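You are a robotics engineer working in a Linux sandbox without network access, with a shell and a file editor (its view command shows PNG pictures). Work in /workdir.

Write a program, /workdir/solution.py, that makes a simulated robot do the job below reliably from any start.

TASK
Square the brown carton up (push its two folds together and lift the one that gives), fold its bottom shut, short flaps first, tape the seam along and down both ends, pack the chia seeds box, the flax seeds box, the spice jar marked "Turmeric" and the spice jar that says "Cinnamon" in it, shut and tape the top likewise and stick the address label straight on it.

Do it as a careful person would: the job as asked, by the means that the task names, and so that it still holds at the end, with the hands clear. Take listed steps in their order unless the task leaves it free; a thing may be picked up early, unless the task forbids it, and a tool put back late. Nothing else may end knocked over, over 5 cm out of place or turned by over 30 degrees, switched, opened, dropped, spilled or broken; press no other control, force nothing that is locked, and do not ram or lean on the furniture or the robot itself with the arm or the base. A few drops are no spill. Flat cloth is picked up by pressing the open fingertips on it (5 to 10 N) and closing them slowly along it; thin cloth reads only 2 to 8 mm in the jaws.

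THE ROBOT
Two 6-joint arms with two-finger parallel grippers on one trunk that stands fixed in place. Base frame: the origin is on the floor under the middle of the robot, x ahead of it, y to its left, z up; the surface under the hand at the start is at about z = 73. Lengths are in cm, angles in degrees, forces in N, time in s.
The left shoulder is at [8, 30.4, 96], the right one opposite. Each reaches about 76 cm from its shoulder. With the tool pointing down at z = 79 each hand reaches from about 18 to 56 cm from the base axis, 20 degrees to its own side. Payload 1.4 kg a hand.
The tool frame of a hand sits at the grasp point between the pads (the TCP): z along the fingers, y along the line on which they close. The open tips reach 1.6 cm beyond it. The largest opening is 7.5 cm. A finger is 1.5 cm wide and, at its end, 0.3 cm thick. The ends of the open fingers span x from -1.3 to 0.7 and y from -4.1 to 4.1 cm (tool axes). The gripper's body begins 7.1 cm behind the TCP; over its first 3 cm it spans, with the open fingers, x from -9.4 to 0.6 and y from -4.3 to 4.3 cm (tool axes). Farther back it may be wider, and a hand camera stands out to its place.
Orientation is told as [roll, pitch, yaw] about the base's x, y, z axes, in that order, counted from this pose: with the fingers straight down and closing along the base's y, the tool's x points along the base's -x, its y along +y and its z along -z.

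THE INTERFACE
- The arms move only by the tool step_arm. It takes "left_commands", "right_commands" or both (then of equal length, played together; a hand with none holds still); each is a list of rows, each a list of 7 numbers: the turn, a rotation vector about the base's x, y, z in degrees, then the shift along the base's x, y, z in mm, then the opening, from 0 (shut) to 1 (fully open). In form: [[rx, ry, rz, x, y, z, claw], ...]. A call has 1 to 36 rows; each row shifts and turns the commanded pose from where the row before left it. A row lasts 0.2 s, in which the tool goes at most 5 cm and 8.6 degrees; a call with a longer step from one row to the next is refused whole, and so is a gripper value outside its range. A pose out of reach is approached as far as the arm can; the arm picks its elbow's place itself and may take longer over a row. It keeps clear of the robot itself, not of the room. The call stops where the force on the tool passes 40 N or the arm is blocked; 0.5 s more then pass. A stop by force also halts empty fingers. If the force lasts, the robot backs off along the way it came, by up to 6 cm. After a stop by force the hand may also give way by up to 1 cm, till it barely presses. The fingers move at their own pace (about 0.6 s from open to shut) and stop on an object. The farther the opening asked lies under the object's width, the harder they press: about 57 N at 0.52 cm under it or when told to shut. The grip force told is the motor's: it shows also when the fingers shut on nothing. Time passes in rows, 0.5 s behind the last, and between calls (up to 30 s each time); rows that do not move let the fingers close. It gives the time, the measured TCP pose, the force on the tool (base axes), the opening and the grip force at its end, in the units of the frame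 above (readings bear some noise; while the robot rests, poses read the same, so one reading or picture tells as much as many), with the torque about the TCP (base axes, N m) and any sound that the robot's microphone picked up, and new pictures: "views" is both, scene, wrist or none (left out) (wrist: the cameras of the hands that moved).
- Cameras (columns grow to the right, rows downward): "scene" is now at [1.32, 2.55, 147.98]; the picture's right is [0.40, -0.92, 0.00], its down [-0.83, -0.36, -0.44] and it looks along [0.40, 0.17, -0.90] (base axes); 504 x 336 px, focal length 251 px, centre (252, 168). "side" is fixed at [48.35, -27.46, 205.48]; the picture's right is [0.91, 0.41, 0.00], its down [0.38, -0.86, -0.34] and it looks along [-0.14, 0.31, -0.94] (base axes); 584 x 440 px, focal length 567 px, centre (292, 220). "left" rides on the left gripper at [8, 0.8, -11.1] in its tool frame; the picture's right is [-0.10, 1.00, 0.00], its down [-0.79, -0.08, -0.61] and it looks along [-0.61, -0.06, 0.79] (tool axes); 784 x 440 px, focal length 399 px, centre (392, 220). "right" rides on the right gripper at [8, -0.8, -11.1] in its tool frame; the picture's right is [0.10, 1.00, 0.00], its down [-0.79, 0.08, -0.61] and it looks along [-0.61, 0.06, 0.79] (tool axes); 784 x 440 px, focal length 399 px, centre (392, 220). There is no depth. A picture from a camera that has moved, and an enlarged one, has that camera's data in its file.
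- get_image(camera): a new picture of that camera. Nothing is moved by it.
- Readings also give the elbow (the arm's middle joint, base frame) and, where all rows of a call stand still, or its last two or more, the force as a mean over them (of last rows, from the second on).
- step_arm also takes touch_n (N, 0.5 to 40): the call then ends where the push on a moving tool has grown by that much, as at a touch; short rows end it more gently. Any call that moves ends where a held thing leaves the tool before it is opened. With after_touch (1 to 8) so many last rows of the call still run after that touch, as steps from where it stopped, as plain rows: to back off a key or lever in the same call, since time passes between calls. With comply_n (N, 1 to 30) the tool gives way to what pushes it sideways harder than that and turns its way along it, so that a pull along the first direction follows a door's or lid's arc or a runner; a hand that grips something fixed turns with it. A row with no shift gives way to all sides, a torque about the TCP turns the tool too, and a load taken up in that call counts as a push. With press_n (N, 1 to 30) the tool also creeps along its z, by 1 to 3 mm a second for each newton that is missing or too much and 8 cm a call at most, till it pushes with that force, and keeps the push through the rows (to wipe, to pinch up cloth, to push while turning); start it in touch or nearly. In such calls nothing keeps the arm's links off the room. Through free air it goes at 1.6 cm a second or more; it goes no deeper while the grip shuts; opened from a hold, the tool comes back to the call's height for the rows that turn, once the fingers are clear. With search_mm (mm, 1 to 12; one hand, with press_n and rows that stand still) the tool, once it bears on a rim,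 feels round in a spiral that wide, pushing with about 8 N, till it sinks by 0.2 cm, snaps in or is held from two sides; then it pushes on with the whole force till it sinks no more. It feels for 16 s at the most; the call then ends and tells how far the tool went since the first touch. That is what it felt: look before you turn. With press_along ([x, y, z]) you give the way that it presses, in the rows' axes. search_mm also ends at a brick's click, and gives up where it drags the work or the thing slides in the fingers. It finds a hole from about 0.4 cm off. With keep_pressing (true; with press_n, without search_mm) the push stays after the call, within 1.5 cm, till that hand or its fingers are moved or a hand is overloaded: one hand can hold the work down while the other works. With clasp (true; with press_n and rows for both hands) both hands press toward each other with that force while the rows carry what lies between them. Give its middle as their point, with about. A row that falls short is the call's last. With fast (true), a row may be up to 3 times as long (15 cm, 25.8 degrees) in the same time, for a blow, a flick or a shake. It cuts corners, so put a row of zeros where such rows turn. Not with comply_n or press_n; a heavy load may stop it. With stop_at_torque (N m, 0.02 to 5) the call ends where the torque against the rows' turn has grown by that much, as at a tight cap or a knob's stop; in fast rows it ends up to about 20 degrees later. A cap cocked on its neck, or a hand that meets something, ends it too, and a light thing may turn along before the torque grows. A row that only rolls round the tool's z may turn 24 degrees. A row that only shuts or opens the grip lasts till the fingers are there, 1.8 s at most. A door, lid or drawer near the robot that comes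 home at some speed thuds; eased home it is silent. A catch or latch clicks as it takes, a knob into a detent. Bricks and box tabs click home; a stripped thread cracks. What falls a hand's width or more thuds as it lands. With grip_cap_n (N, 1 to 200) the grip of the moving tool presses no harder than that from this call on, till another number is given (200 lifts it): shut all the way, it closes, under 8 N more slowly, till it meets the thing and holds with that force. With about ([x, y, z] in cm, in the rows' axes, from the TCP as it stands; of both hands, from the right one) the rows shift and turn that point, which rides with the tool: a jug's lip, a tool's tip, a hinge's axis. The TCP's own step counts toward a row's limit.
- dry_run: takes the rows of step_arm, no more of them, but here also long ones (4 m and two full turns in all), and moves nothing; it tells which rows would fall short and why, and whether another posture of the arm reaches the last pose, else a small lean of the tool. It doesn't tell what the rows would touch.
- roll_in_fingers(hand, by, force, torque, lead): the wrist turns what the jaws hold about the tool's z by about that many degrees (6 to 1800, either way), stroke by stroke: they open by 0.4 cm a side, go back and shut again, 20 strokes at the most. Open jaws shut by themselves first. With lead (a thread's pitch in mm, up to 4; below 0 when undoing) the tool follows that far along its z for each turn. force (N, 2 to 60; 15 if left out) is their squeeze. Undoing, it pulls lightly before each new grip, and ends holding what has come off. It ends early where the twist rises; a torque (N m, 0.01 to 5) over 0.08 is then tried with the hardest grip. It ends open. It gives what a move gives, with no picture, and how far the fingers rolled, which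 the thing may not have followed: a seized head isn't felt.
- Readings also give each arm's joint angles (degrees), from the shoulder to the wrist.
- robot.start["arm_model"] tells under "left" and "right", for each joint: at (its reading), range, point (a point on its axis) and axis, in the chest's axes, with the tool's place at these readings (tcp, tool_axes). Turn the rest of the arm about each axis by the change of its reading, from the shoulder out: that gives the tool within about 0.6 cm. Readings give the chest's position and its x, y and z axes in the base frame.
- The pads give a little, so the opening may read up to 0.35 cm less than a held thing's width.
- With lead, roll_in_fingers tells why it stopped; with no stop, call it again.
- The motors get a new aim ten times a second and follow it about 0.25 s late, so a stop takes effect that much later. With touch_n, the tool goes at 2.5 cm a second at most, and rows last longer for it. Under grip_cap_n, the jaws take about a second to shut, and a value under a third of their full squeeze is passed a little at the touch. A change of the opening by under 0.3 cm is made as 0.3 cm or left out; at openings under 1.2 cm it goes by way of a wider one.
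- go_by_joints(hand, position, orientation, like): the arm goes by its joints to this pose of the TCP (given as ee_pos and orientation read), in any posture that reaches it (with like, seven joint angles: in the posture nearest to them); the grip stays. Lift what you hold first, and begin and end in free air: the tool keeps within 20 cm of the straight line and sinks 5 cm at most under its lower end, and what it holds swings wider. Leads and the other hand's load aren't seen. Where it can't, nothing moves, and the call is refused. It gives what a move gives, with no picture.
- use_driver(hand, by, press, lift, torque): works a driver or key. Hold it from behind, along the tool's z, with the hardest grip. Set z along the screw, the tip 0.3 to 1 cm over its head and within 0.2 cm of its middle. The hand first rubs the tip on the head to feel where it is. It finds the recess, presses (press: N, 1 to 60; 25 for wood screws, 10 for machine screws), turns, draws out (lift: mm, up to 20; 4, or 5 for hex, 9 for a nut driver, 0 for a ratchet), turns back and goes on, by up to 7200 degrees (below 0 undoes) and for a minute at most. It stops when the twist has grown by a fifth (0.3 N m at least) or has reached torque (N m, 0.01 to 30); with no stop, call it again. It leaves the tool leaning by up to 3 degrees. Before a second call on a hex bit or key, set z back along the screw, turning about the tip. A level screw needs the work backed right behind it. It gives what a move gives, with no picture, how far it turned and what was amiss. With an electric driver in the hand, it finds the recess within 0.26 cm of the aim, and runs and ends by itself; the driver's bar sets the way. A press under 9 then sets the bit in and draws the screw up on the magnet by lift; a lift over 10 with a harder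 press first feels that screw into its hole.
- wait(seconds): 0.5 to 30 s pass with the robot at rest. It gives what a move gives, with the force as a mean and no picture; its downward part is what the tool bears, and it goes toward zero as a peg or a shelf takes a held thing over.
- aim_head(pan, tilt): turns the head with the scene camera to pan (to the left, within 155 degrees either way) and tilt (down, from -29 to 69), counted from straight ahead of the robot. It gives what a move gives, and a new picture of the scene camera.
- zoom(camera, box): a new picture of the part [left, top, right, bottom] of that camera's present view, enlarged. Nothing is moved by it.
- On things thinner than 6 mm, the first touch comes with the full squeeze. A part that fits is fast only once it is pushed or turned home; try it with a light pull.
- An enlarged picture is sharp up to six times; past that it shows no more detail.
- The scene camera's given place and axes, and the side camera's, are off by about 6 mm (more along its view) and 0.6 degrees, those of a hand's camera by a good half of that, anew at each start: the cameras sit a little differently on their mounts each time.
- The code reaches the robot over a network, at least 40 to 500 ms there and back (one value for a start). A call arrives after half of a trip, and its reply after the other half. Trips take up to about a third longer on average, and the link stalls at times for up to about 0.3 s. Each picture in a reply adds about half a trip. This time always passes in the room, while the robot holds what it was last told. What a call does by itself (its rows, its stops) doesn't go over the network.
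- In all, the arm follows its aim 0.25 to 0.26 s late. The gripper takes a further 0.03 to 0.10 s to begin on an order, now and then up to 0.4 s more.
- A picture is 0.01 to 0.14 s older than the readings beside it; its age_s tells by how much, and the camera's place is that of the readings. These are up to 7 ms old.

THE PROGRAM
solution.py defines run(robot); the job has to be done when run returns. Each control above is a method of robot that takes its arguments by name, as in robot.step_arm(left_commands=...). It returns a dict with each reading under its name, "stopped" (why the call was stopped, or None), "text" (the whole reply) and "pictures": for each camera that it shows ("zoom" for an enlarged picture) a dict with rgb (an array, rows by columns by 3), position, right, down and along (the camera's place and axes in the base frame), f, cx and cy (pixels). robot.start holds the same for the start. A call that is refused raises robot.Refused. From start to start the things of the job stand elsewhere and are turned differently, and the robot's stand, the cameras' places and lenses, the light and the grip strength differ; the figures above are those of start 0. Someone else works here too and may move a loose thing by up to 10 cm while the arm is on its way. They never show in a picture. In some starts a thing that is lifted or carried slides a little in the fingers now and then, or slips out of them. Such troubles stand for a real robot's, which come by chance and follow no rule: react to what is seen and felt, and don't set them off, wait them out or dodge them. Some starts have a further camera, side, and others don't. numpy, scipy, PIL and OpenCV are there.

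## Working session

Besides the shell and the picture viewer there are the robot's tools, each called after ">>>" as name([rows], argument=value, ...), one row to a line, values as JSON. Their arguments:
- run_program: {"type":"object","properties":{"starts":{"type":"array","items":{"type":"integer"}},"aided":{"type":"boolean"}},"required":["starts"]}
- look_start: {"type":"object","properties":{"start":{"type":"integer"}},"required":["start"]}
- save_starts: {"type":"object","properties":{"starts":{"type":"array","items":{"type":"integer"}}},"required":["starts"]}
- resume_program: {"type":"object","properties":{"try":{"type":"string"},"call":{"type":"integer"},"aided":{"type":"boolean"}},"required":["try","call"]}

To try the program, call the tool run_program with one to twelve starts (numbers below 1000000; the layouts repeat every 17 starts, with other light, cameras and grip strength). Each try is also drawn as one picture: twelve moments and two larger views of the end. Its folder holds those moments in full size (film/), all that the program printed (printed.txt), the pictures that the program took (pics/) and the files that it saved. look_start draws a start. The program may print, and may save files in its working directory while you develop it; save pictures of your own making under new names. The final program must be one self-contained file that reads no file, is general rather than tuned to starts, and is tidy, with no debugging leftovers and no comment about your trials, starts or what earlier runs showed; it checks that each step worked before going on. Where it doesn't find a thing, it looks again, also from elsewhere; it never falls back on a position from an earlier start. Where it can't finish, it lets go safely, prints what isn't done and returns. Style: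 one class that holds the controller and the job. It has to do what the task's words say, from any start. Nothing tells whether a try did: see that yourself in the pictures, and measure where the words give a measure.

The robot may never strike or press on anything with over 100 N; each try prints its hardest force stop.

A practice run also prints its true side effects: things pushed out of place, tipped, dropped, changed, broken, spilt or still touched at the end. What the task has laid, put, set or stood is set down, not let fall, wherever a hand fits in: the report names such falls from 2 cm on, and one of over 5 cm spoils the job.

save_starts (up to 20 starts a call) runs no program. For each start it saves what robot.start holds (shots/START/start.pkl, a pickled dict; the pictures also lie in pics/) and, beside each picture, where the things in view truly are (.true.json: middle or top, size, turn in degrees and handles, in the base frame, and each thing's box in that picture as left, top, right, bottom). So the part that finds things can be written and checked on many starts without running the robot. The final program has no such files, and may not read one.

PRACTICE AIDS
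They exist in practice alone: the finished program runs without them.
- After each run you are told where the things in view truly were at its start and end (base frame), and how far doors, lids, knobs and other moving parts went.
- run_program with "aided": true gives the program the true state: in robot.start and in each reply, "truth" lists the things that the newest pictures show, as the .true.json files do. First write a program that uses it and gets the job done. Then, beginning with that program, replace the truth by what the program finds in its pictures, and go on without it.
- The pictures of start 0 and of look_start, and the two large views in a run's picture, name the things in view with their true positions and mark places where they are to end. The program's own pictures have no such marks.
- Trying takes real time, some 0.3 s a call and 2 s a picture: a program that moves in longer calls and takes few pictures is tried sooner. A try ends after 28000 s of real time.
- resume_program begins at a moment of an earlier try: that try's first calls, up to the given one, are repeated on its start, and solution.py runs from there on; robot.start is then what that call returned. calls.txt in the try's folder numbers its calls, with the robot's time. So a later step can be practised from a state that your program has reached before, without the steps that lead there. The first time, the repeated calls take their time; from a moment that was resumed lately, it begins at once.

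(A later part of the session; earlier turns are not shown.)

View /workdir/view/b295.png

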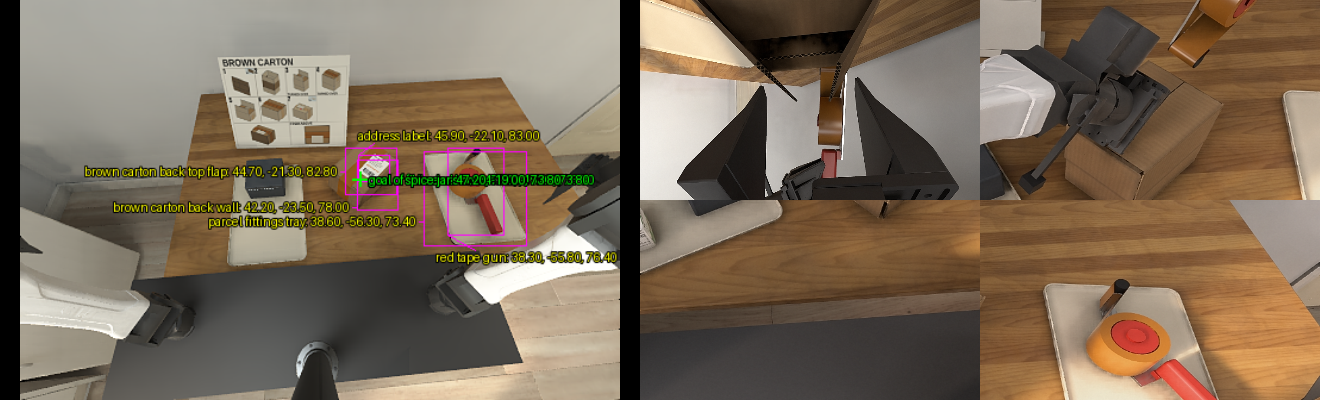

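```bash
cd /workdir && sed -n 268,304p runs/158_start295/calls.txt | tr '\n' ';'; cat > /tmp/e.py <<'E'
from tools.ed import sub
sub('src/k_pack.py', """            if max(plan['rating'] for plan in plans) < -.1:
""", """            if best_rating(plans) < -.1:
""")
sub('src/k_pack.py', """            direct = attempt or max(plan['rating'] for plan in plans) > .15
            plan = self.best_plan('pack the ' + name, plans if direct else self.relay_plans(name, plans))
""", """            relays = [] if attempt or best_rating(plans) > .15 else self.relay_plans(name, plans)
            direct = best_rating(plans) >= best_rating(relays)
            plan = self.best_plan('pack the ' + name, plans if direct else relays)
""")
E
PYTHONPATH=. python3 /tmp/e.py; grep -n "^def \|^class " src/a_geometry.py | tail -22; grep -n "def widened" -B8 -A12 src/*.py
```

```text
268 686.3 s step_arm;269 688.7 s step_arm;270 691.0 s step_arm;271 696.0 s step_arm;272 701.0 s step_arm;273 701.1 s zoom;274 702.8 s step_arm;275 709.2 s step_arm;276 710.5 s step_arm;277 710.6 s get_image;278 712.1 s step_arm;279 714.0 s step_arm;280 715.2 s step_arm;281 716.4 s step_arm;282 717.3 s step_arm;283 717.4 s zoom;284 719.0 s step_arm;285 721.6 s step_arm;286 723.8 s step_arm;287 725.5 s step_arm;288 728.9 s step_arm;289 730.8 s step_arm;290 734.4 s step_arm;291 734.8 s dry_run;292 734.9 s dry_run;293 737.4 s step_arm;294 739.6 s step_arm;295 744.2 s step_arm;296 747.2 s step_arm;297 753.2 s step_arm;298 758.9 s step_arm;299 762.8 s step_arm;300 764.9 s step_arm;301 767.1 s step_arm;302 769.3 s step_arm;303 773.9 s step_arm;304 778.3 s step_arm;103:def between(first, second):
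109:def tool(along, camera_side, tip):
116:def pushing(frame, force, at=TIP * Z, torque=0):
121:def with_wrench(waypoint):
125:def steps_between(frames):
130:def grid(*ranges):
135:def forward(hand, angles):
159:def inverse(hand, frame):
183:def joint_torques(hand, angles, wrench):
190:def own_weight(hand, angles):
200:def hand_balls(opening, load=np.zeros((0, 4))):
207:def arm_balls(hand, angles, opening, load):
219:def widened(radii):
223:def box(frame, low, high):
229:def box_distance(points, solid):
236:def corners(solid):
242:def project(picture, points):
250:def rays(picture, pixels):
255:def on_level(picture, pixels, height):
261:def camera_pose(picture):
265:def seen_from(picture, frame):
269:def sample(image, pixels):
src/a_geometry.py-211-    shoulder, elbow, wrist, swivel = (points[..., k, :] for k in (1, 2, 3, 4))
src/a_geometry.py-212-    crook = elbow + unit(np.cross(wrist - elbow, axes[..., 1, :]) + .245 * (wrist - elbow)) * 5
src/a_geometry.py-213-    links = [swivel, swivel + 5 * SIDE[hand] * axes[..., 4, :]]
src/a_geometry.py-214-    links += [wrist + (crook - wrist) * t for t in (0, .2, .4, .6, .8, 1)]
src/a_geometry.py-215-    links += [elbow + (shoulder - elbow) * t for t in (0, .25, .5, .75, 1)]
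src/a_geometry.py-216-    return np.concatenate([apply(frame, local), np.stack(links, -2)], -2), np.r_[sizes, LINK_RADII]
src/a_geometry.py-217-
src/a_geometry.py-218-
src/a_geometry.py:219:def widened(radii):
src/a_geometry.py-220-    return np.r_[radii[:-len(LINK_RADII)], LINK_RADII + LINK_MARGINS]
src/a_geometry.py-221-
src/a_geometry.py-222-
src/a_geometry.py-223-def box(frame, low, high):
src/a_geometry.py-224-    """A box as (pose of its centre, half sizes)."""
src/a_geometry.py-225-    low, high = np.asarray(low, float), np.asarray(high, float)
src/a_geometry.py-226-    return frame @ shift((low + high) / 2), abs(high - low) / 2
src/a_geometry.py-227-
src/a_geometry.py-228-
src/a_geometry.py-229-def box_distance(points, solid):
src/a_geometry.py-230-    """How far points lie from a box; a moving box has a pose for each row of points."""
src/a_geometry.py-231-    frame, half = solid
```

```bash
cd /workdir && cat > /tmp/e.py <<'E'
from tools.ed import sub
sub('src/a_geometry.py', """def forward(hand, angles):
""", """def best_rating(plans):
    return max((plan['rating'] for plan in plans), default=-np.inf)


def forward(hand, angles):
""")
E
PYTHONPATH=. python3 /tmp/e.py; ./build dev/allm.py && python3 tools/mock3.py dev/allm.py 3 2>&1 | tail -2; cat > /tmp/q.py <<'E'
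from S import *
b = bot('142_start241', 319); c=b.carton
class Done(Exception): pass
def stop(name, hand, grip, take, lowered): print('carry', hand, lowered[-1,:3,3]); raise Done
b.carry_goods = stop
for up in ([3,0,0,2],[3,3,3,2],[5,3,3,5],[6,5,5,6]):
    b.carton=dict(c, upper=np.array(up,float))
    try: b.pack('chia seeds box')
    except Done: pass
    except Trouble as e: print(up, e, best_rating(b.packing_plans('chia seeds box')))
E
./py /tmp/q.py; grep -h "07stanupri" -B4 runs/1[34]*/log.txt | grep -o "up \[.*\] \[" | tail -60 | tr -d '\n'; grep -n "def spread_long_flap" -A22 src/i_fold.py; ./build && python3 tools/lint.py
```

```text
The carton is packed, taped and labelled.
3 mock ok t=1491 cpu=25
   chia seeds box True left 0.23 [-0.5  -0.   -0.87] [ 40.47 -18.89  73.7 ]
carry left [ 40.47 -18.89  73.7 ]
   chia seeds box True left 0.03 [-0.5  -0.   -0.87] [ 40.47 -18.89  73.7 ]
carry left [ 40.47 -18.89  73.7 ]
   chia seeds box True left 0.03 [-0.5  -0.   -0.87] [ 40.47 -18.89  73.7 ]
carry left [ 40.47 -18.89  73.7 ]
   chia seeds box True left -0.11 [-0.5  -0.   -0.87] [ 40.47 -18.89  73.7 ]
carry left [ 40.47 -18.89  73.7 ]
up [ 1. -1. -1.  1.] [up [ 2. -2. -1. -2.] [up [ 2. -2. -2. -2.] [up [ 1. -0.  2. -0.] [up [ 0. -2. -2.  0.] [up [-0. -3.  1.  1.] [up [ 3. -2. -2. -1.] [up [ 1. -1.  1. -1.] [up [ 2. -1. -1. -1.] [up [ 2. -1. -1.  2.] [up [ 0. -2.  0.  0.] [up [ 1. -2.  1. -2.] [up [ 2. -2. -1. -2.] [up [ 1. -2. -2.  0.] [up [ 2. -2. -0. -0.] [up [ 2. -2. -1. -2.] [up [ 2. -1. -1. -1.] [up [-0. -2. -2. -0.] [up [ 0. -0. -0.  0.] [up [ 0. -2. -2. -2.] [up [-0. -0.  0. -0.] [up [ 1. -1. -1. -2.] [up [ 1. -1. -0.  1.] [up [ 1. -1.  0.  1.] [up [ 2. -1. -1. -2.] [up [ 1. -2. -1.  1.] [up [ 3. -2.  1. -1.] [up [ 2. -2. -1. -2.] [up [ 1. -2. -1.  1.] [up [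 1. -1. -0.  1.] [up [ 2. -2. -1.  1.] [up [ 1. -1. -1. -2.] [up [ 3. -1.  1.  0.] [up [ 2. -0.  2. -1.] [up [ 1. -2.  1.  0.] [up [ 2. -2. -2. -2.] [up [ 0. -2.  1. -1.] [up [ 2. -1. -3. -0.] [up [ 0. -1.  1. -2.] [up [ 3. -0. -0.  2.] [up [-0. -2. -1. -2.] [up [ 1. -2. -1. -1.] [up [ 2. -3.  1. -1.] [up [ 1. -2. -2. -2.] [up [ 2. -3. -2. -1.] [up [ 3. -2. -1.  1.] [up [ 0. -2. -1.  0.] [76:    def spread_long_flap(self, wall):
77-        """Bends a long flap outwards a little; while it leans in, its ends bar the way of the short ones."""
78-        states = self.with_flaps(np.r_[np.linspace(self.carton['upper'][wall], -24, 6), -15, -6], wall)
79-        ways, rating, along, depth, _ = self.flap_grips('left', wall, states, 2.6)
80-        self.turn_flap('left', wall, ways, rating, abs(along) / 20 + depth / 5, 2.6, -30)
81-        self.carton = states[-1]
82-
83-    def fold_long_flap(self, wall):
84-        """Takes a long flap by its left end and turns it down."""
85-        first = self.carton['upper'][wall]
86-        gap = 3.2 if first < 20 else 2.4
87-        states = [dict(state, upper=np.maximum(state['upper'], (-90, 105, -90, 105)))
88-                  for state in self.with_flaps(np.r_[np.linspace(first, 75, 6), 60, 45], wall)]
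89-        ways, rating, along, depth, lean = self.flap_grips('left', wall, states, gap, brush=.3)
90-        rating = np.where((abs(along) > 5) & (along * lean < 0), rating, -1)
91-        if self.carton['upper'][(wall + 2) % 4] < 20:
92-            cost = depth / 8 - abs(along) / 2 - abs(lean) / 15  # keeps the gripper's body beyond the other flap's end
93-        else:
94-            cost = depth / 4 + abs(abs(along) - 7) / 10 + abs(abs(lean) - 62) / 60
95-        self.turn_flap('left', wall, ways, rating, cost, gap, 35)
96-        self.carton, = self.with_flaps([42], wall)
97-
98-    def shut_short_flaps(self):
lines 2830 over 120: 84 over 130: 0 over 140: 0
['print(']
```

```bash
cd /workdir && cp -r src src_159 && cp solution.py /tmp/final_159.py && grep -c "self.note\|class Dev" solution.py
```

```text
2
```

>>> run_program(starts=[298,299,300,301,302,303,304,305,306,307,308,309])

```text
start 298: the program ran to its end; ended at 1699 s after 636 calls; force stops 0; side effects: none; picture: runs/159_start298/film.png
truly, at the start (base frame, cm): brown carton middle [42.8, -20.7, 73.2], turned -42.0 degrees; chia seeds box middle [34.0, 11.9, 77.2], turned 4.0 degrees; brown carton inside top [40.0, -23.9, 79.8], turned -42.0 degrees; flax seeds box middle [44.7, 11.9, 77.2], turned -5.0 degrees; spice jar middle [34.3, 3.4, 77.0], turned 10.0 degrees; spice jar middle [44.8, 3.4, 77.0], turned -8.0 degrees; address label middle [39.2, 22.0, 81.0], turned 0.0 degrees; lid middle [34.3, 3.4, 79.9], turned 10.0 degrees; lid middle [44.8, 3.4, 79.9], turned -8.0 degrees; brown carton left wall middle [41.0, -19.0, 73.8], turned to 2.0 degrees (shut 90.0, open 0.0); brown carton left bottom flap middle [35.7, -24.8, 73.8], turned to 0.0 degrees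 (shut 90.0, open 0.0); parcel parts tray middle [39.2, 15.9, 73.4], turned 0.0 degrees; brown carton front bottom flap middle [37.3, -26.7, 73.2], turned to 0.0 degrees (shut 90.0, open 0.0); label feeder middle [39.2, 25.8, 77.2], turned 0.0 degrees; brown carton left top flap middle [46.2, -13.3, 73.8], turned to 0.0 degrees (shut 90.0, open 0.0); brown carton front top flap middle [48.3, -14.7, 73.2], turned to 0.0 degrees (shut 90.0, open 0.0)
truly, at the end (base frame, cm): chia seeds box middle [49.6, -20.9, 77.4], turned 40.0 degrees; brown carton inside top [45.7, -19.9, 73.8], turned -50.0 degrees; flax seeds box middle [45.5, -16.4, 77.4], turned 38.0 degrees; spice jar middle [45.2, -24.9, 77.2], turned 16.0 degrees; spice jar middle [41.3, -19.7, 77.2], turned 50.0 degrees; address label middle [47.7, -17.6, 83.0], turned -139.0 degrees; red tape gun middle [43.2, -55.5, 76.4], turned 2.0 degrees; parcel fittings tray middle [43.2, -56.3, 73.4], turned -88.0 degrees; label feeder middle [39.2, 25.8, 77.2], turned 0.0 degrees; brown carton back wall middle [40.6, -24.3, 78.0], turned to 90.5 degrees (shut 90.0, open 0.0); brown carton back top flap middle [43.2, -22.2, 82.8], turned to 90.2 degrees (shut 90.0, open 0.0); lid middle [45.2, -24.9, 80.2], turned 16.0 degrees
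truly, parts that move: brown carton left wall turns from 90 (shut) to 0 (open) degrees: 2 at the start, 2 to 135 on the way, 89.5 at the end; brown carton left bottom flap turns from 90 (shut) to 0 (open) degrees: 0 at the start, 0 to 109.9 on the way, 89.6 at the end; brown carton front bottom flap turns from 90 (shut) to 0 (open) degrees: 0 at the start, -1.5 to 90.4 on the way, 90 at the end; brown carton left top flap turns from 90 (shut) to 0 (open) degrees: 0 at the start, 0 to 99.9 on the way, 89.9 at the end; brown carton front top flap turns from 90 (shut) to 0 (open) degrees: 0 at the start, -10.5 to 90.4 on the way, 90.3 at the end; brown carton back wall turns from 90 (shut) to 0 (open) degrees: 178 at the start, 45 to 178 on the way, 90.5 at the end; brown carton back bottom flap turns from 90 (shut) to 0 (open) degrees: 0 at the start, -12 to 90.4 on the way, 90 at the end; brown carton back top flap turns from 90 (shut) to 0 (open) degrees: 0 at the start, 0 to 90.4 on the way, 90.2 at the end
Setback: an arm was stopped: stopped in row 5 (right hand): the held thing left the tool; the commanded pose is now the measured one.
The carton is packed, taped and labelled.

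start 299: the program ran to its end; ended at 1691 s after 650 calls; force stops 0; side effects: none; picture: runs/159_start299/film.png
truly, at the start (base frame, cm): brown carton middle [40.4, -20.5, 73.2], turned -105.0 degrees; chia seeds box middle [41.2, 14.2, 77.2], turned -85.0 degrees; brown carton inside top [36.4, -19.4, 79.8], turned -105.0 degrees; flax seeds box middle [41.4, 3.5, 77.2], turned -94.0 degrees; spice jar middle [32.7, 13.8, 77.0], turned -79.0 degrees; spice jar middle [32.9, 3.3, 77.0], turned -97.0 degrees; address label middle [51.4, 9.2, 81.0], turned -89.0 degrees; brown carton left bottom flap middle [33.6, -16.0, 73.8], turned to 0.0 degrees (shut 90.0, open 0.0); brown carton front bottom flap middle [32.6, -18.3, 73.2], turned to 0.0 degrees (shut 90.0, open 0.0); brown carton left wall middle [41.1, -18.1, 73.8], turned to 2.0 degrees (shut 90.0, open 0.0); brown carton back bottom flap middle [29.1, -30.9, 74.0], turned to 0.0 degrees (shut 90.0, open 0.0); brown carton back wall middle [37.0, -33.0, 74.0], turned to 178.0 degrees (shut 90.0, open 0.0); brown carton left top flap middle [48.6, -20.2, 73.8], turned to 0.0 degrees (shut 90.0, open 0.0); brown carton front top flap middle [48.3, -22.7, 73.2], turned to 0.0 degrees (shut 90.0, open 0.0); lid middle [32.9, 3.3, 79.9], turned -97.0 degrees; brown carton back top flap middle [44.8, -35.2, 74.0], turned to 0.0 degrees (shut 90.0, open 0.0)
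truly, at the end (base frame, cm): brown carton middle [51.4, -14.9, 78.0], turned -50.0 degrees; chia seeds box middle [50.4, -20.2, 77.4], turned -142.0 degrees; brown carton inside top [46.3, -19.2, 73.8], turned -50.0 degrees; flax seeds box middle [46.1, -15.6, 77.4], turned 40.0 degrees; spice jar middle [45.7, -24.3, 77.2], turned 156.0 degrees; spice jar middle [41.5, -19.1, 77.6], turned -60.0 degrees; address label middle [48.4, -17.1, 83.0], turned -140.0 degrees; red tape gun middle [44.1, -58.2, 76.4], turned 2.0 degrees; parcel fittings tray middle [44.2, -58.5, 73.4], turned -88.0 degrees; brown carton back wall middle [41.3, -23.6, 78.0], turned to 90.4 degrees (shut 90.0, open 0.0); lid middle [45.7, -24.3, 80.2], turned 156.0 degrees; brown carton back top flap middle [43.8, -21.5, 82.8], turned to 90.2 degrees (shut 90.0, open 0.0)
truly, parts that move: brown carton left bottom flap turns from 90 (shut) to 0 (open) degrees: 0 at the start, 0 to 109.5 on the way, 89.6 at the end; brown carton front bottom flap turns from 90 (shut) to 0 (open) degrees: 0 at the start, -0.2 to 90.4 on the way, 90 at the end; brown carton left wall turns from 90 (shut) to 0 (open) degrees: 2 at the start, 2 to 135 on the way, 89.6 at the end; brown carton back bottom flap turns from 90 (shut) to 0 (open) degrees: 0 at the start, -13.1 to 90.4 on the way, 90 at the end; brown carton back wall turns from 90 (shut) to 0 (open) degrees: 178 at the start, 45 to 178 on the way, 90.4 at the end; brown carton left top flap turns from 90 (shut) to 0 (open) degrees: 0 at the start, 0 to 99.9 on the way, 89.9 at the end; brown carton front top flap turns from 90 (shut) to 0 (open) degrees: 0 at the start, -11.9 to 90.4 on the way, 90.2 at the end; brown carton back top flap turns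 from 90 (shut) to 0 (open) degrees: 0 at the start, 0 to 90.4 on the way, 90.2 at the end
Setback: an arm was stopped: stopped in row 6 (right hand): the held thing left the tool; the commanded pose is now the measured one.
Setback: an arm was stopped: stopped in row 7 (right hand): the held thing left the tool; the commanded pose is now the measured one.
The carton is packed, taped and labelled.

start 300: the program ran to its end; ended at 1588 s after 590 calls; force stops 0; side effects: none; picture: runs/159_start300/film.png
truly, at the start (base frame, cm): brown carton middle [41.4, -8.6, 73.2], turned -72.0 degrees; chia seeds box middle [46.1, 31.5, 77.2], turned -137.0 degrees; brown carton inside top [37.3, -9.9, 79.8], turned -72.0 degrees; flax seeds box middle [37.8, 24.7, 77.2], turned -146.0 degrees; spice jar middle [40.6, 37.9, 77.0], turned -131.0 degrees; spice jar middle [32.4, 31.3, 77.0], turned -149.0 degrees; address label middle [48.4, 20.3, 81.0], turned -141.0 degrees; lid middle [32.4, 31.3, 79.9], turned -149.0 degrees; brown carton left bottom flap middle [33.2, -8.5, 73.8], turned to 0.0 degrees (shut 90.0, open 0.0); lid middle [40.6, 37.9, 79.9], turned -131.0 degrees; brown carton front bottom flap middle [33.6, -11.1, 73.2], turned to 0.0 degrees (shut 90.0, open 0.0); brown carton left wall middle [40.6, -6.2, 73.8], turned to 2.0 degrees (shut 90.0, open 0.0); brown carton left top flap middle [48.0, -3.9, 73.8], turned to 0.0 degrees (shut 90.0, open 0.0); parcel parts tray middle [44.6, 25.1, 73.4], turned -141.0 degrees; brown carton front top flap middle [49.1, -6.1, 73.2], turned to 0.0 degrees (shut 90.0, open 0.0); brown carton back bottom flap middle [37.5, -23.4, 74.0], turned to 0.0 degrees (shut 90.0, open 0.0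)
truly, at the end (base frame, cm): chia seeds box middle [52.1, -19.4, 77.4], turned -140.0 degrees; brown carton inside top [46.9, -19.0, 73.8], turned -49.0 degrees; flax seeds box middle [46.7, -15.1, 77.4], turned -139.0 degrees; spice jar middle [46.7, -23.1, 77.5], turned -103.0 degrees; spice jar middle [42.2, -18.9, 77.2], turned -115.0 degrees; address label middle [48.8, -16.7, 83.0], turned -139.0 degrees; red tape gun middle [44.5, -46.1, 76.4], turned 2.0 degrees; parcel fittings tray middle [44.4, -46.3, 73.4], turned -88.0 degrees; brown carton back wall middle [41.9, -23.5, 78.0], turned to 90.4 degrees (shut 90.0, open 0.0); lid middle [45.4, -24.0, 79.9], turned -103.0 degrees; brown carton back top flap middle [44.4, -21.3, 82.8], turned to 90.2 degrees (shut 90.0, open 0.0)
truly, parts that move: brown carton left bottom flap turns from 90 (shut) to 0 (open) degrees: 0 at the start, 0 to 106.9 on the way, 89.6 at the end; brown carton front bottom flap turns from 90 (shut) to 0 (open) degrees: 0 at the start, 0 to 90.4 on the way, 90 at the end; brown carton left wall turns from 90 (shut) to 0 (open) degrees: 2 at the start, 2 to 135 on the way, 89.6 at the end; brown carton left top flap turns from 90 (shut) to 0 (open) degrees: 0 at the start, 0 to 100.1 on the way, 89.9 at the end; brown carton front top flap turns from 90 (shut) to 0 (open) degrees: 0 at the start, -10.4 to 90.4 on the way, 90.2 at the end; brown carton back bottom flap turns from 90 (shut) to 0 (open) degrees: 0 at the start, -12.2 to 90.4 on the way, 90 at the end; brown carton back wall turns from 90 (shut) to 0 (open) degrees: 178 at the start, 45 to 178 on the way, 90.4 at the end; brown carton back top flap turns from 90 (shut) to 0 (open) degrees: 0 at the start, -2.3 to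 90.4 on the way, 90.2 at the end
Setback: an arm was stopped: stopped in row 6 (left hand): the held thing left the tool; the commanded pose is now the measured one.
The carton is packed, taped and labelled.

start 301: the program ran to its end; ended at 1538 s after 575 calls; force stops 0; side effects: none; picture: runs/159_start301/film.png
truly, at the start (base frame, cm): brown carton middle [40.8, -10.3, 73.2], turned 5.0 degrees; chia seeds box middle [40.4, 27.8, 77.2], turned -20.0 degrees; brown carton inside top [41.2, -14.5, 79.8], turned 5.0 degrees; flax seeds box middle [50.2, 23.5, 77.2], turned -29.0 degrees; spice jar middle [37.2, 20.0, 77.0], turned -14.0 degrees; spice jar middle [46.8, 15.7, 77.0], turned -32.0 degrees; address label middle [49.3, 35.0, 81.0], turned -24.0 degrees; lid middle [37.2, 20.0, 79.9], turned -14.0 degrees; lid middle [46.8, 15.7, 79.9], turned -32.0 degrees; parcel parts tray middle [46.8, 29.4, 73.4], turned -24.0 degrees; label feeder middle [50.8, 38.5, 77.2], turned -24.0 degrees; brown carton left top flap middle [37.7, -2.8, 73.8], turned to 0.0 degrees (shut 90.0, open 0.0); brown carton left wall middle [38.3, -10.6, 73.8], turned to 2.0 degrees (shut 90.0, open 0.0); brown carton front top flap middle [40.1, -2.2, 73.2], turned to 0.0 degrees (shut 90.0, open 0.0); brown carton left bottom flap middle [39.0, -18.3, 73.8], turned to 0.0 degrees (shut 90.0, open 0.0); brown carton front bottom flap middle [41.5, -18.4, 73.2], turned to 0.0 degrees (shut 90.0, open 0.0)
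truly, at the end (base frame, cm): chia seeds box middle [51.1, -19.3, 77.4], turned 42.0 degrees; brown carton inside top [46.9, -18.5, 73.8], turned -48.0 degrees; flax seeds box middle [46.6, -14.6, 77.4], turned 41.0 degrees; spice jar middle [46.9, -23.3, 77.2], turned 43.0 degrees; spice jar middle [42.3, -18.5, 77.2], turned 13.0 degrees; address label middle [48.8, -16.2, 83.0], turned -137.0 degrees; red tape gun middle [43.4, -47.1, 76.4], turned 4.0 degrees; parcel fittings tray middle [43.0, -47.3, 73.4], turned -87.0 degrees; label feeder middle [50.8, 38.4, 77.2], turned -24.0 degrees; brown carton back wall middle [42.0, -23.1, 78.0], turned to 90.3 degrees (shut 90.0, open 0.0); brown carton back top flap middle [44.5, -20.8, 82.8], turned to 90.2 degrees (shut 90.0, open 0.0); lid middle [46.9, -23.3, 80.2], turned 43.0 degrees
truly, parts that move: brown carton left top flap turns from 90 (shut) to 0 (open) degrees: 0 at the start, 0 to 100 on the way, 89.9 at the end; brown carton left wall turns from 90 (shut) to 0 (open) degrees: 2 at the start, 2 to 135 on the way, 89.7 at the end; brown carton front top flap turns from 90 (shut) to 0 (open) degrees: 0 at the start, -10.8 to 90.4 on the way, 90.2 at the end; brown carton left bottom flap turns from 90 (shut) to 0 (open) degrees: 0 at the start, -0.3 to 110.9 on the way, 89.6 at the end; brown carton front bottom flap turns from 90 (shut) to 0 (open) degrees: 0 at the start, -0.8 to 90.4 on the way, 90 at the end; brown carton back top flap turns from 90 (shut) to 0 (open) degrees: 0 at the start, -0.3 to 90.4 on the way, 90.2 at the end; brown carton back wall turns from 90 (shut) to 0 (open) degrees: 178 at the start, 45 to 178 on the way, 90.3 at the end; brown carton back bottom flap turns from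 90 (shut) to 0 (open) degrees: 0 at the start, -12.9 to 90.4 on the way, 90 at the end
The carton is packed, taped and labelled.

start 302: the program ran to its end; ended at 1627 s after 583 calls; force stops 0; side effects: none; picture: runs/159_start302/film.png
truly, at the start (base frame, cm): brown carton middle [51.3, -6.9, 73.2], turned -70.0 degrees; chia seeds box middle [55.8, 38.9, 77.2], turned -172.0 degrees; brown carton inside top [47.3, -8.3, 79.8], turned -70.0 degrees; flax seeds box middle [45.1, 38.1, 77.2], turned 179.0 degrees; spice jar middle [55.0, 47.3, 77.0], turned -166.0 degrees; spice jar middle [44.5, 46.6, 77.0], turned 176.0 degrees; address label middle [51.3, 28.4, 81.0], turned -176.0 degrees; brown carton left bottom flap middle [43.1, -7.1, 73.8], turned to 0.0 degrees (shut 90.0, open 0.0); lid middle [44.5, 46.6, 79.9], turned 176.0 degrees; brown carton front bottom flap middle [43.6, -9.6, 73.2], turned to 0.0 degrees (shut 90.0, open 0.0); brown carton left wall middle [50.4, -4.5, 73.8], turned to 2.0 degrees (shut 90.0, open 0.0); brown carton left top flap middle [57.7, -1.9, 73.8], turned to 0.0 degrees (shut 90.0, open 0.0); brown carton back bottom flap middle [48.0, -21.8, 74.0], turned to 0.0 degrees (shut 90.0, open 0.0); label feeder middle [51.6, 24.6, 77.2], turned -176.0 degrees; lid middle [55.0, 47.3, 79.9], turned -166.0 degrees; brown carton front top flap middle [58.9, -4.1, 73.2], turned to 0.0 degrees (shut 90.0, open 0.0)
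truly, at the end (base frame, cm): chia seeds box middle [51.6, -19.5, 77.4], turned -138.0 degrees; brown carton inside top [47.6, -18.4, 73.8], turned -48.0 degrees; flax seeds box middle [47.5, -14.7, 77.4], turned -140.0 degrees; spice jar middle [47.3, -23.0, 77.2], turned 111.0 degrees; spice jar middle [42.9, -18.2, 77.2], turned 176.0 degrees; address label middle [49.7, -16.2, 83.0], turned -137.0 degrees; red tape gun middle [48.8, -45.1, 76.4], turned 5.0 degrees; parcel fittings tray middle [49.3, -45.1, 73.4], turned -86.0 degrees; brown carton back wall middle [42.7, -23.0, 78.0], turned to 90.4 degrees (shut 90.0, open 0.0); parcel parts tray middle [50.9, 34.5, 73.4], turned -176.0 degrees
truly, parts that move: brown carton left bottom flap turns from 90 (shut) to 0 (open) degrees: 0 at the start, -0.3 to 110.2 on the way, 89.6 at the end; brown carton front bottom flap turns from 90 (shut) to 0 (open) degrees: 0 at the start, -1.5 to 90.4 on the way, 90 at the end; brown carton left wall turns from 90 (shut) to 0 (open) degrees: 2 at the start, 2 to 135 on the way, 89.6 at the end; brown carton left top flap turns from 90 (shut) to 0 (open) degrees: 0 at the start, 0 to 99.9 on the way, 89.9 at the end; brown carton back bottom flap turns from 90 (shut) to 0 (open) degrees: 0 at the start, -14.3 to 90.4 on the way, 90 at the end; brown carton front top flap turns from 90 (shut) to 0 (open) degrees: 0 at the start, -10 to 90.4 on the way, 90.2 at the end; brown carton back wall turns from 90 (shut) to 0 (open) degrees: 178 at the start, 45 to 178 on the way, 90.4 at the end; brown carton right bottom flap turns from 90 (shut) to 0 (open) degrees: -0 at the start, -2 to 104.1 on the way, 89.6 at the end
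The carton is packed, taped and labelled.

start 303: the program ran to its end; ended at 2356 s after 889 calls; force stops 1, the hardest at 40 N; side effects: none; picture: runs/159_start303/film.png
truly, at the start (base frame, cm): brown carton middle [39.9, -26.1, 73.2], turned -88.0 degrees; chia seeds box middle [42.0, 12.3, 77.2], turned -93.0 degrees; brown carton inside top [35.7, -26.2, 79.9], turned -88.0 degrees; flax seeds box middle [40.7, 1.6, 77.2], turned -102.0 degrees; spice jar middle [33.5, 13.1, 77.0], turned -87.0 degrees; spice jar middle [32.2, 2.7, 77.0], turned -105.0 degrees; address label middle [51.4, 5.8, 81.0], turned -97.0 degrees; brown carton left bottom flap middle [32.1, -23.8, 73.8], turned to 0.0 degrees (shut 90.0, open 0.0); brown carton front bottom flap middle [31.8, -26.3, 73.2], turned to -0.0 degrees (shut 90.0, open 0.0); brown carton left wall middle [39.8, -23.6, 73.8], turned to 2.0 degrees (shut 90.0, open 0.0); brown carton left top flap middle [47.6, -23.3, 73.8], turned to 0.0 degrees (shut 90.0, open 0.0); brown carton back bottom flap middle [32.2, -39.3, 74.0], turned to 0.0 degrees (shut 90.0, open 0.0); brown carton front top flap middle [48.1, -25.8, 73.2], turned to -0.0 degrees (shut 90.0, open 0.0); lid middle [32.2, 2.7, 79.9], turned -105.0 degrees; brown carton back wall middle [40.3, -39.1, 74.0], turned to 178.0 degrees (shut 90.0, open 0.0); lid middle [33.5, 13.1, 79.9], turned -87.0 degrees
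truly, at the end (base frame, cm): brown carton middle [53.6, -16.2, 78.0], turned -46.0 degrees; chia seeds box middle [53.1, -21.0, 77.4], turned -139.0 degrees; brown carton inside top [48.8, -20.8, 73.8], turned -46.0 degrees; flax seeds box middle [48.7, -16.0, 77.4], turned 45.0 degrees; spice jar middle [47.4, -24.0, 77.0], turned -56.0 degrees; spice jar middle [44.0, -19.3, 77.2], turned -115.0 degrees; address label middle [46.7, -23.0, 83.0], turned -137.0 degrees; red tape gun middle [42.6, -60.2, 76.4], turned 0.0 degrees; parcel fittings tray middle [43.2, -61.8, 73.4], turned -89.0 degrees; brown carton back wall middle [44.0, -25.5, 78.0], turned to 90.1 degrees (shut 90.0, open 0.0); brown carton back top flap middle [46.4, -23.2, 82.8], turned to 90.3 degrees (shut 90.0, open 0.0)
truly, parts that move: brown carton left bottom flap turns from 90 (shut) to 0 (open) degrees: 0 at the start, 0 to 109.6 on the way, 89.6 at the end; brown carton front bottom flap turns from 90 (shut) to 0 (open) degrees: -0 at the start, -1.5 to 90.4 on the way, 90 at the end; brown carton left wall turns from 90 (shut) to 0 (open) degrees: 2 at the start, 2 to 135 on the way, 89.9 at the end; brown carton left top flap turns from 90 (shut) to 0 (open) degrees: 0 at the start, 0 to 100.1 on the way, 89.9 at the end; brown carton back bottom flap turns from 90 (shut) to 0 (open) degrees: 0 at the start, -13.7 to 90.4 on the way, 90 at the end; brown carton front top flap turns from 90 (shut) to 0 (open) degrees: -0 at the start, -21 to 90.4 on the way, 90.2 at the end; brown carton back wall turns from 90 (shut) to 0 (open) degrees: 178 at the start, 45 to 178 on the way, 90.1 at the end; brown carton back top flap turns from 90 (shut) to 0 (open) degrees: 0 at the start,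 -4.6 to 90.4 on the way, 90.3 at the end
Setback: an arm was stopped: stopped in row 9 (right hand): the force on the tool passed its limit at 40 N (the readings are from after the stop); the commanded pose is now the measured one.
Setback: the long flaps do not stay in.
The carton is packed, taped and labelled.

start 304: the program ran to its end; ended at 1721 s after 621 calls; force stops 0; side effects: none; picture: runs/159_start304/film.png
truly, at the start (base frame, cm): brown carton middle [51.7, -17.8, 73.2], turned -101.0 degrees; chia seeds box middle [50.8, 9.1, 77.2], turned 46.0 degrees; brown carton inside top [47.6, -17.0, 79.8], turned -101.0 degrees; flax seeds box middle [58.8, 16.2, 77.2], turned 37.0 degrees; spice jar middle [56.6, 2.9, 77.0], turned 52.0 degrees; spice jar middle [64.4, 9.9, 77.0], turned 34.0 degrees; address label middle [47.9, 20.1, 81.0], turned 42.0 degrees; label feeder middle [45.4, 23.0, 77.2], turned 42.0 degrees; brown carton left bottom flap middle [44.6, -13.9, 73.8], turned to 0.0 degrees (shut 90.0, open 0.0); parcel parts tray middle [52.0, 15.6, 73.4], turned 42.0 degrees; brown carton front bottom flap middle [43.8, -16.3, 73.2], turned to 0.0 degrees (shut 90.0, open 0.0); lid middle [56.6, 2.9, 79.9], turned 52.0 degrees; brown carton back bottom flap middle [41.3, -29.0, 74.0], turned to 0.0 degrees (shut 90.0, open 0.0); brown carton left wall middle [52.2, -15.4, 73.8], turned to 2.0 degrees (shut 90.0, open 0.0); brown carton back wall middle [49.2, -30.6, 74.0], turned to 178.0 degrees (shut 90.0, open 0.0); lid middle [64.4, 9.9, 79.9], turned 34.0 degrees
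truly, at the end (base frame, cm): brown carton middle [51.0, -14.6, 78.0], turned -49.0 degrees; chia seeds box middle [49.8, -19.6, 77.4], turned -138.0 degrees; brown carton inside top [45.9, -18.9, 73.8], turned -49.0 degrees; flax seeds box middle [45.4, -15.1, 77.4], turned 41.0 degrees; spice jar middle [45.6, -23.7, 77.2], turned -13.0 degrees; spice jar middle [41.3, -18.5, 77.2], turned -76.0 degrees; address label middle [48.4, -17.2, 83.0], turned 41.0 degrees; parcel fittings tray middle [53.3, -56.9, 73.4], turned -88.0 degrees; red tape gun middle [53.4, -56.4, 76.4], turned 2.0 degrees; brown carton back wall middle [40.9, -23.4, 78.0], turned to 90.5 degrees (shut 90.0, open 0.0); brown carton back top flap middle [43.4, -21.2, 82.8], turned to 90.2 degrees (shut 90.0, open 0.0); lid middle [45.5, -23.7, 80.2], turned -13.0 degrees
truly, parts that move: brown carton left bottom flap turns from 90 (shut) to 0 (open) degrees: 0 at the start, 0 to 110.3 on the way, 89.6 at the end; brown carton front bottom flap turns from 90 (shut) to 0 (open) degrees: 0 at the start, -0.2 to 90.4 on the way, 90 at the end; brown carton back bottom flap turns from 90 (shut) to 0 (open) degrees: 0 at the start, -13 to 90.4 on the way, 90 at the end; brown carton left wall turns from 90 (shut) to 0 (open) degrees: 2 at the start, 2 to 135 on the way, 89.5 at the end; brown carton back wall turns from 90 (shut) to 0 (open) degrees: 178 at the start, 45 to 178 on the way, 90.5 at the end; brown carton left top flap turns from 90 (shut) to 0 (open) degrees: 0 at the start, -0.3 to 100 on the way, 89.9 at the end; brown carton front top flap turns from 90 (shut) to 0 (open) degrees: 0 at the start, -8.5 to 90.4 on the way, 90.2 at the end; brown carton back top flap turns from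 90 (shut) to 0 (open) degrees: 0 at the start, -1 to 90.4 on the way, 90.2 at the end
The carton is packed, taped and labelled.

start 305: the program ran to its end; ended at 1510 s after 571 calls; force stops 0; side effects: none; picture: runs/159_start305/film.png
truly, at the start (base frame, cm): brown carton middle [45.8, -10.5, 73.2], turned -88.0 degrees; chia seeds box middle [38.1, 24.2, 77.2], turned -19.0 degrees; brown carton inside top [41.5, -10.6, 79.8], turned -88.0 degrees; flax seeds box middle [47.9, 20.0, 77.2], turned -28.0 degrees; spice jar middle [34.9, 16.3, 77.0], turned -13.0 degrees; spice jar middle [44.5, 12.2, 77.0], turned -31.0 degrees; address label middle [46.9, 31.4, 81.0], turned -23.0 degrees; brown carton left bottom flap middle [37.9, -8.2, 73.8], turned to 0.0 degrees (shut 90.0, open 0.0); brown carton front bottom flap middle [37.6, -10.7, 73.2], turned to 0.0 degrees (shut 90.0, open 0.0); brown carton left wall middle [45.7, -8.0, 73.8], turned to 2.0 degrees (shut 90.0, open 0.0); brown carton back bottom flap middle [38.0, -23.7, 74.0], turned to 0.0 degrees (shut 90.0, open 0.0); lid middle [44.5, 12.2, 79.9], turned -31.0 degrees; lid middle [34.9, 16.3, 79.9], turned -13.0 degrees; brown carton back wall middle [46.2, -23.5, 74.0], turned to 178.0 degrees (shut 90.0, open 0.0); brown carton left top flap middle [53.4, -7.7, 73.8], turned to 0.0 degrees (shut 90.0, open 0.0); brown carton front top flap middle [53.9, -10.2, 73.2], turned to 0.0 degrees (shut 90.0, open 0.0)
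truly, at the end (base frame, cm): chia seeds box middle [50.8, -19.4, 77.4], turned 43.0 degrees; brown carton inside top [46.5, -18.6, 73.8], turned -47.0 degrees; flax seeds box middle [46.2, -14.6, 77.4], turned 43.0 degrees; spice jar middle [46.6, -23.5, 77.2], turned 58.0 degrees; spice jar middle [42.0, -18.6, 77.2], turned 30.0 degrees; address label middle [48.5, -16.0, 83.0], turned -137.0 degrees; red tape gun middle [44.7, -46.7, 76.4], turned -8.0 degrees; parcel fittings tray middle [44.3, -46.9, 73.4], turned -98.0 degrees; label feeder middle [48.4, 34.9, 77.2], turned -23.0 degrees; brown carton back wall middle [41.6, -23.2, 78.0], turned to 90.5 degrees (shut 90.0, open 0.0); brown carton back top flap middle [44.0, -20.9, 82.8], turned to 90.2 degrees (shut 90.0, open 0.0)
truly, parts that move: brown carton left bottom flap turns from 90 (shut) to 0 (open) degrees: 0 at the start, -0.1 to 107.9 on the way, 89.6 at the end; brown carton front bottom flap turns from 90 (shut) to 0 (open) degrees: 0 at the start, -1.5 to 90.4 on the way, 90 at the end; brown carton left wall turns from 90 (shut) to 0 (open) degrees: 2 at the start, 2 to 91.6 on the way, 89.5 at the end; brown carton back bottom flap turns from 90 (shut) to 0 (open) degrees: 0 at the start, -15.4 to 90.4 on the way, 90 at the end; brown carton back wall turns from 90 (shut) to 0 (open) degrees: 178 at the start, 45 to 178 on the way, 90.5 at the end; brown carton left top flap turns from 90 (shut) to 0 (open) degrees: 0 at the start, 0 to 100.1 on the way, 89.9 at the end; brown carton front top flap turns from 90 (shut) to 0 (open) degrees: 0 at the start, -11.1 to 90.4 on the way, 90.2 at the end; brown carton right bottom flap turns from 90 (shut) to 0 (open) degrees: -0 at the start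, -1.7 to 109.1 on the way, 89.6 at the end
The carton is packed, taped and labelled.

start 306: the program ran to its end; ended at 1769 s after 665 calls; force stops 0; side effects: none; picture: runs/159_start306/film.png
truly, at the start (base frame, cm): brown carton middle [33.4, -1.2, 73.2], turned -84.0 degrees; chia seeds box middle [35.5, 38.8, 77.2], turned -134.0 degrees; brown carton inside top [29.2, -1.6, 79.8], turned -84.0 degrees; flax seeds box middle [27.5, 31.7, 77.2], turned -143.0 degrees; spice jar middle [29.7, 45.1, 77.0], turned -128.0 degrees; spice jar middle [21.9, 38.1, 77.0], turned -146.0 degrees; address label middle [38.4, 27.8, 81.0], turned -138.0 degrees; lid middle [21.9, 38.1, 79.9], turned -146.0 degrees; brown carton left bottom flap middle [25.4, 0.6, 73.8], turned to 0.0 degrees (shut 90.0, open 0.0); brown carton left wall middle [33.1, 1.3, 73.8], turned to 2.0 degrees (shut 90.0, open 0.0); brown carton front bottom flap middle [25.3, -2.0, 73.2], turned to 0.0 degrees (shut 90.0, open 0.0); lid middle [29.7, 45.1, 79.9], turned -128.0 degrees; brown carton left top flap middle [40.8, 2.1, 73.8], turned to 0.0 degrees (shut 90.0, open 0.0); label feeder middle [40.9, 25.0, 77.2], turned -138.0 degrees; parcel parts tray middle [34.3, 32.4, 73.4], turned -138.0 degrees; brown carton front top flap middle [41.5, -0.4, 73.2], turned to 0.0 degrees (shut 90.0, open 0.0)
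truly, at the end (base frame, cm): chia seeds box middle [50.3, -18.5, 77.4], turned -138.0 degrees; brown carton inside top [46.3, -17.8, 73.8], turned -48.0 degrees; flax seeds box middle [45.8, -13.9, 77.4], turned 42.0 degrees; spice jar middle [41.6, -17.5, 77.2], turned -89.0 degrees; address label middle [48.2, -15.1, 83.0], turned -138.0 degrees; red tape gun middle [32.9, -42.5, 76.4], turned 1.0 degrees; parcel fittings tray middle [33.0, -42.7, 73.4], turned -89.0 degrees; parcel parts tray middle [34.3, 32.4, 73.4], turned -138.0 degrees; label feeder middle [40.9, 25.0, 77.2], turned -138.0 degrees; brown carton back wall middle [41.4, -22.3, 78.0], turned to 90.3 degrees (shut 90.0, open 0.0)
truly, parts that move: brown carton left bottom flap turns from 90 (shut) to 0 (open) degrees: 0 at the start, -0.1 to 107.7 on the way, 89.6 at the end; brown carton left wall turns from 90 (shut) to 0 (open) degrees: 2 at the start, 2 to 91.6 on the way, 89.7 at the end; brown carton front bottom flap turns from 90 (shut) to 0 (open) degrees: 0 at the start, -1.5 to 90.4 on the way, 90 at the end; brown carton left top flap turns from 90 (shut) to 0 (open) degrees: 0 at the start, 0 to 100.1 on the way, 89.9 at the end; brown carton front top flap turns from 90 (shut) to 0 (open) degrees: 0 at the start, -11.9 to 90.4 on the way, 90.2 at the end; brown carton back bottom flap turns from 90 (shut) to 0 (open) degrees: 0 at the start, -13.3 to 90.4 on the way, 90 at the end; brown carton back wall turns from 90 (shut) to 0 (open) degrees: 178 at the start, 45 to 178 on the way, 90.3 at the end; brown carton back top flap turns from 90 (shut) to 0 (open) degrees: 0 at the start, 0 to 90.4 on the way, 90.2 at the end
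The carton is packed, taped and labelled.

start 307: the program ran to its end; ended at 1354 s after 480 calls; force stops 0; side effects: kit turmeric/cap was dropped, not set down; picture: runs/159_start307/film.png
truly, at the start (base frame, cm): brown carton middle [40.9, -8.2, 73.2], turned -102.0 degrees; chia seeds box middle [47.4, 16.7, 77.2], turned 97.0 degrees; brown carton inside top [36.8, -7.4, 79.8], turned -102.0 degrees; flax seeds box middle [46.8, 27.3, 77.2], turned 88.0 degrees; spice jar middle [55.9, 17.3, 77.0], turned 103.0 degrees; spice jar middle [55.3, 27.8, 77.0], turned 85.0 degrees; address label middle [37.0, 21.3, 81.0], turned 93.0 degrees; brown carton left bottom flap middle [33.8, -4.2, 73.8], turned to 0.0 degrees (shut 90.0, open 0.0); brown carton front bottom flap middle [32.9, -6.6, 73.2], turned to 0.0 degrees (shut 90.0, open 0.0); brown carton left wall middle [41.4, -5.8, 73.8], turned to 2.0 degrees (shut 90.0, open 0.0); brown carton back bottom flap middle [30.3, -19.3, 74.0], turned to 0.0 degrees (shut 90.0, open 0.0); brown carton back wall middle [38.3, -20.9, 74.0], turned to 178.0 degrees (shut 90.0, open 0.0); brown carton left top flap middle [49.0, -7.3, 73.8], turned to 0.0 degrees (shut 90.0, open 0.0); label feeder middle [33.2, 21.1, 77.2], turned 93.0 degrees; brown carton front top flap middle [48.9, -9.8, 73.2], turned to 0.0 degrees (shut 90.0, open 0.0); brown carton back top flap middle [46.3, -22.6, 74.0], turned to 0.0 degrees (shut 90.0, open 0.0)
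truly, at the end (base frame, cm): brown carton middle [41.1, -12.2, 78.0], turned -100.0 degrees; chia seeds box middle [35.9, -14.8, 77.4], turned 170.0 degrees; brown carton inside top [34.5, -11.0, 73.8], turned -100.0 degrees; flax seeds box middle [37.3, -8.3, 77.4], turned 170.0 degrees; spice jar middle [25.5, 13.4, 2.2], turned 90.0 degrees; spice jar middle [55.3, 27.8, 77.0], turned 85.0 degrees; address label middle [37.0, 21.3, 81.0], turned 93.0 degrees; red tape gun middle [42.3, -49.8, 76.4], turned 21.0 degrees; parcel fittings tray middle [44.3, -49.3, 73.4], turned -79.0 degrees; brown carton right top flap middle [32.9, -20.1, 85.7], turned to 0.0 degrees (shut 90.0, open 0.0); label feeder middle [33.2, 21.0, 77.2], turned 93.0 degrees; brown carton right wall middle [32.9, -20.1, 78.0], turned to 89.7 degrees (shut 90.0, open 0.0)
truly, parts that move: brown carton left bottom flap turns from 90 (shut) to 0 (open) degrees: 0 at the start, 0 to 111.8 on the way, 89.9 at the end; brown carton front bottom flap turns from 90 (shut) to 0 (open) degrees: 0 at the start, -0.1 to 90.4 on the way, 90.2 at the end; brown carton left wall turns from 90 (shut) to 0 (open) degrees: 2 at the start, 2 to 91.7 on the way, 89.7 at the end; brown carton back bottom flap turns from 90 (shut) to 0 (open) degrees: 0 at the start, -13.9 to 90.4 on the way, 90.2 at the end; brown carton back wall turns from 90 (shut) to 0 (open) degrees: 178 at the start, 45 to 178 on the way, 90.3 at the end; brown carton left top flap turns from 90 (shut) to 0 (open) degrees: 0 at the start, 0 to 0 on the way, -0 at the end; brown carton front top flap turns from 90 (shut) to 0 (open) degrees: 0 at the start, -11.7 to 1.5 on the way, 0.7 at the end; brown carton back top flap turns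 from 90 (shut) to 0 (open) degrees: 0 at the start, 0 to 1.4 on the way, 1.3 at the end
Setback: an arm was stopped: stopped in row 6 (right hand): the held thing left the tool; the commanded pose is now the measured one.
Setback: did not find the turmeric jar.
Setback: found no way to stand the turmeric jar up.
Setback: did not get hold of the turmeric jar.
Setback: something is in the way of the left hand.
Gave up: something is in the way of the left hand. Not done: pack the turmeric jar, pack the cinnamon jar, fold the short top flaps, fold the long top flaps, tape the top, stick the label on, put the tape gun back, take the hands away

start 308: the program ran to its end; ended at 1533 s after 582 calls; force stops 0; side effects: none; picture: runs/159_start308/film.png
truly, at the start (base frame, cm): brown carton middle [40.4, -9.9, 73.2], turned -94.0 degrees; chia seeds box middle [32.5, 17.2, 77.2], turned 21.0 degrees; brown carton inside top [36.2, -9.7, 79.8], turned -94.0 degrees; flax seeds box middle [42.7, 20.4, 77.2], turned 12.0 degrees; spice jar middle [35.2, 9.1, 77.0], turned 27.0 degrees; spice jar middle [45.2, 12.2, 77.0], turned 9.0 degrees; address label middle [34.5, 28.4, 81.0], turned 17.0 degrees; lid middle [35.2, 9.1, 79.9], turned 27.0 degrees; lid middle [45.2, 12.2, 79.9], turned 9.0 degrees; parcel parts tray middle [36.3, 22.6, 73.4], turned 17.0 degrees; label feeder middle [33.3, 32.0, 77.2], turned 17.0 degrees; brown carton left bottom flap middle [32.8, -6.9, 73.8], turned to 0.0 degrees (shut 90.0, open 0.0); brown carton front bottom flap middle [32.2, -9.4, 73.2], turned to 0.0 degrees (shut 90.0, open 0.0); brown carton left wall middle [40.5, -7.4, 73.8], turned to 2.0 degrees (shut 90.0, open 0.0); brown carton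 back bottom flap middle [31.4, -22.4, 74.0], turned to 0.0 degrees (shut 90.0, open 0.0); brown carton back wall middle [39.5, -22.9, 74.0], turned to 178.0 degrees (shut 90.0, open 0.0)
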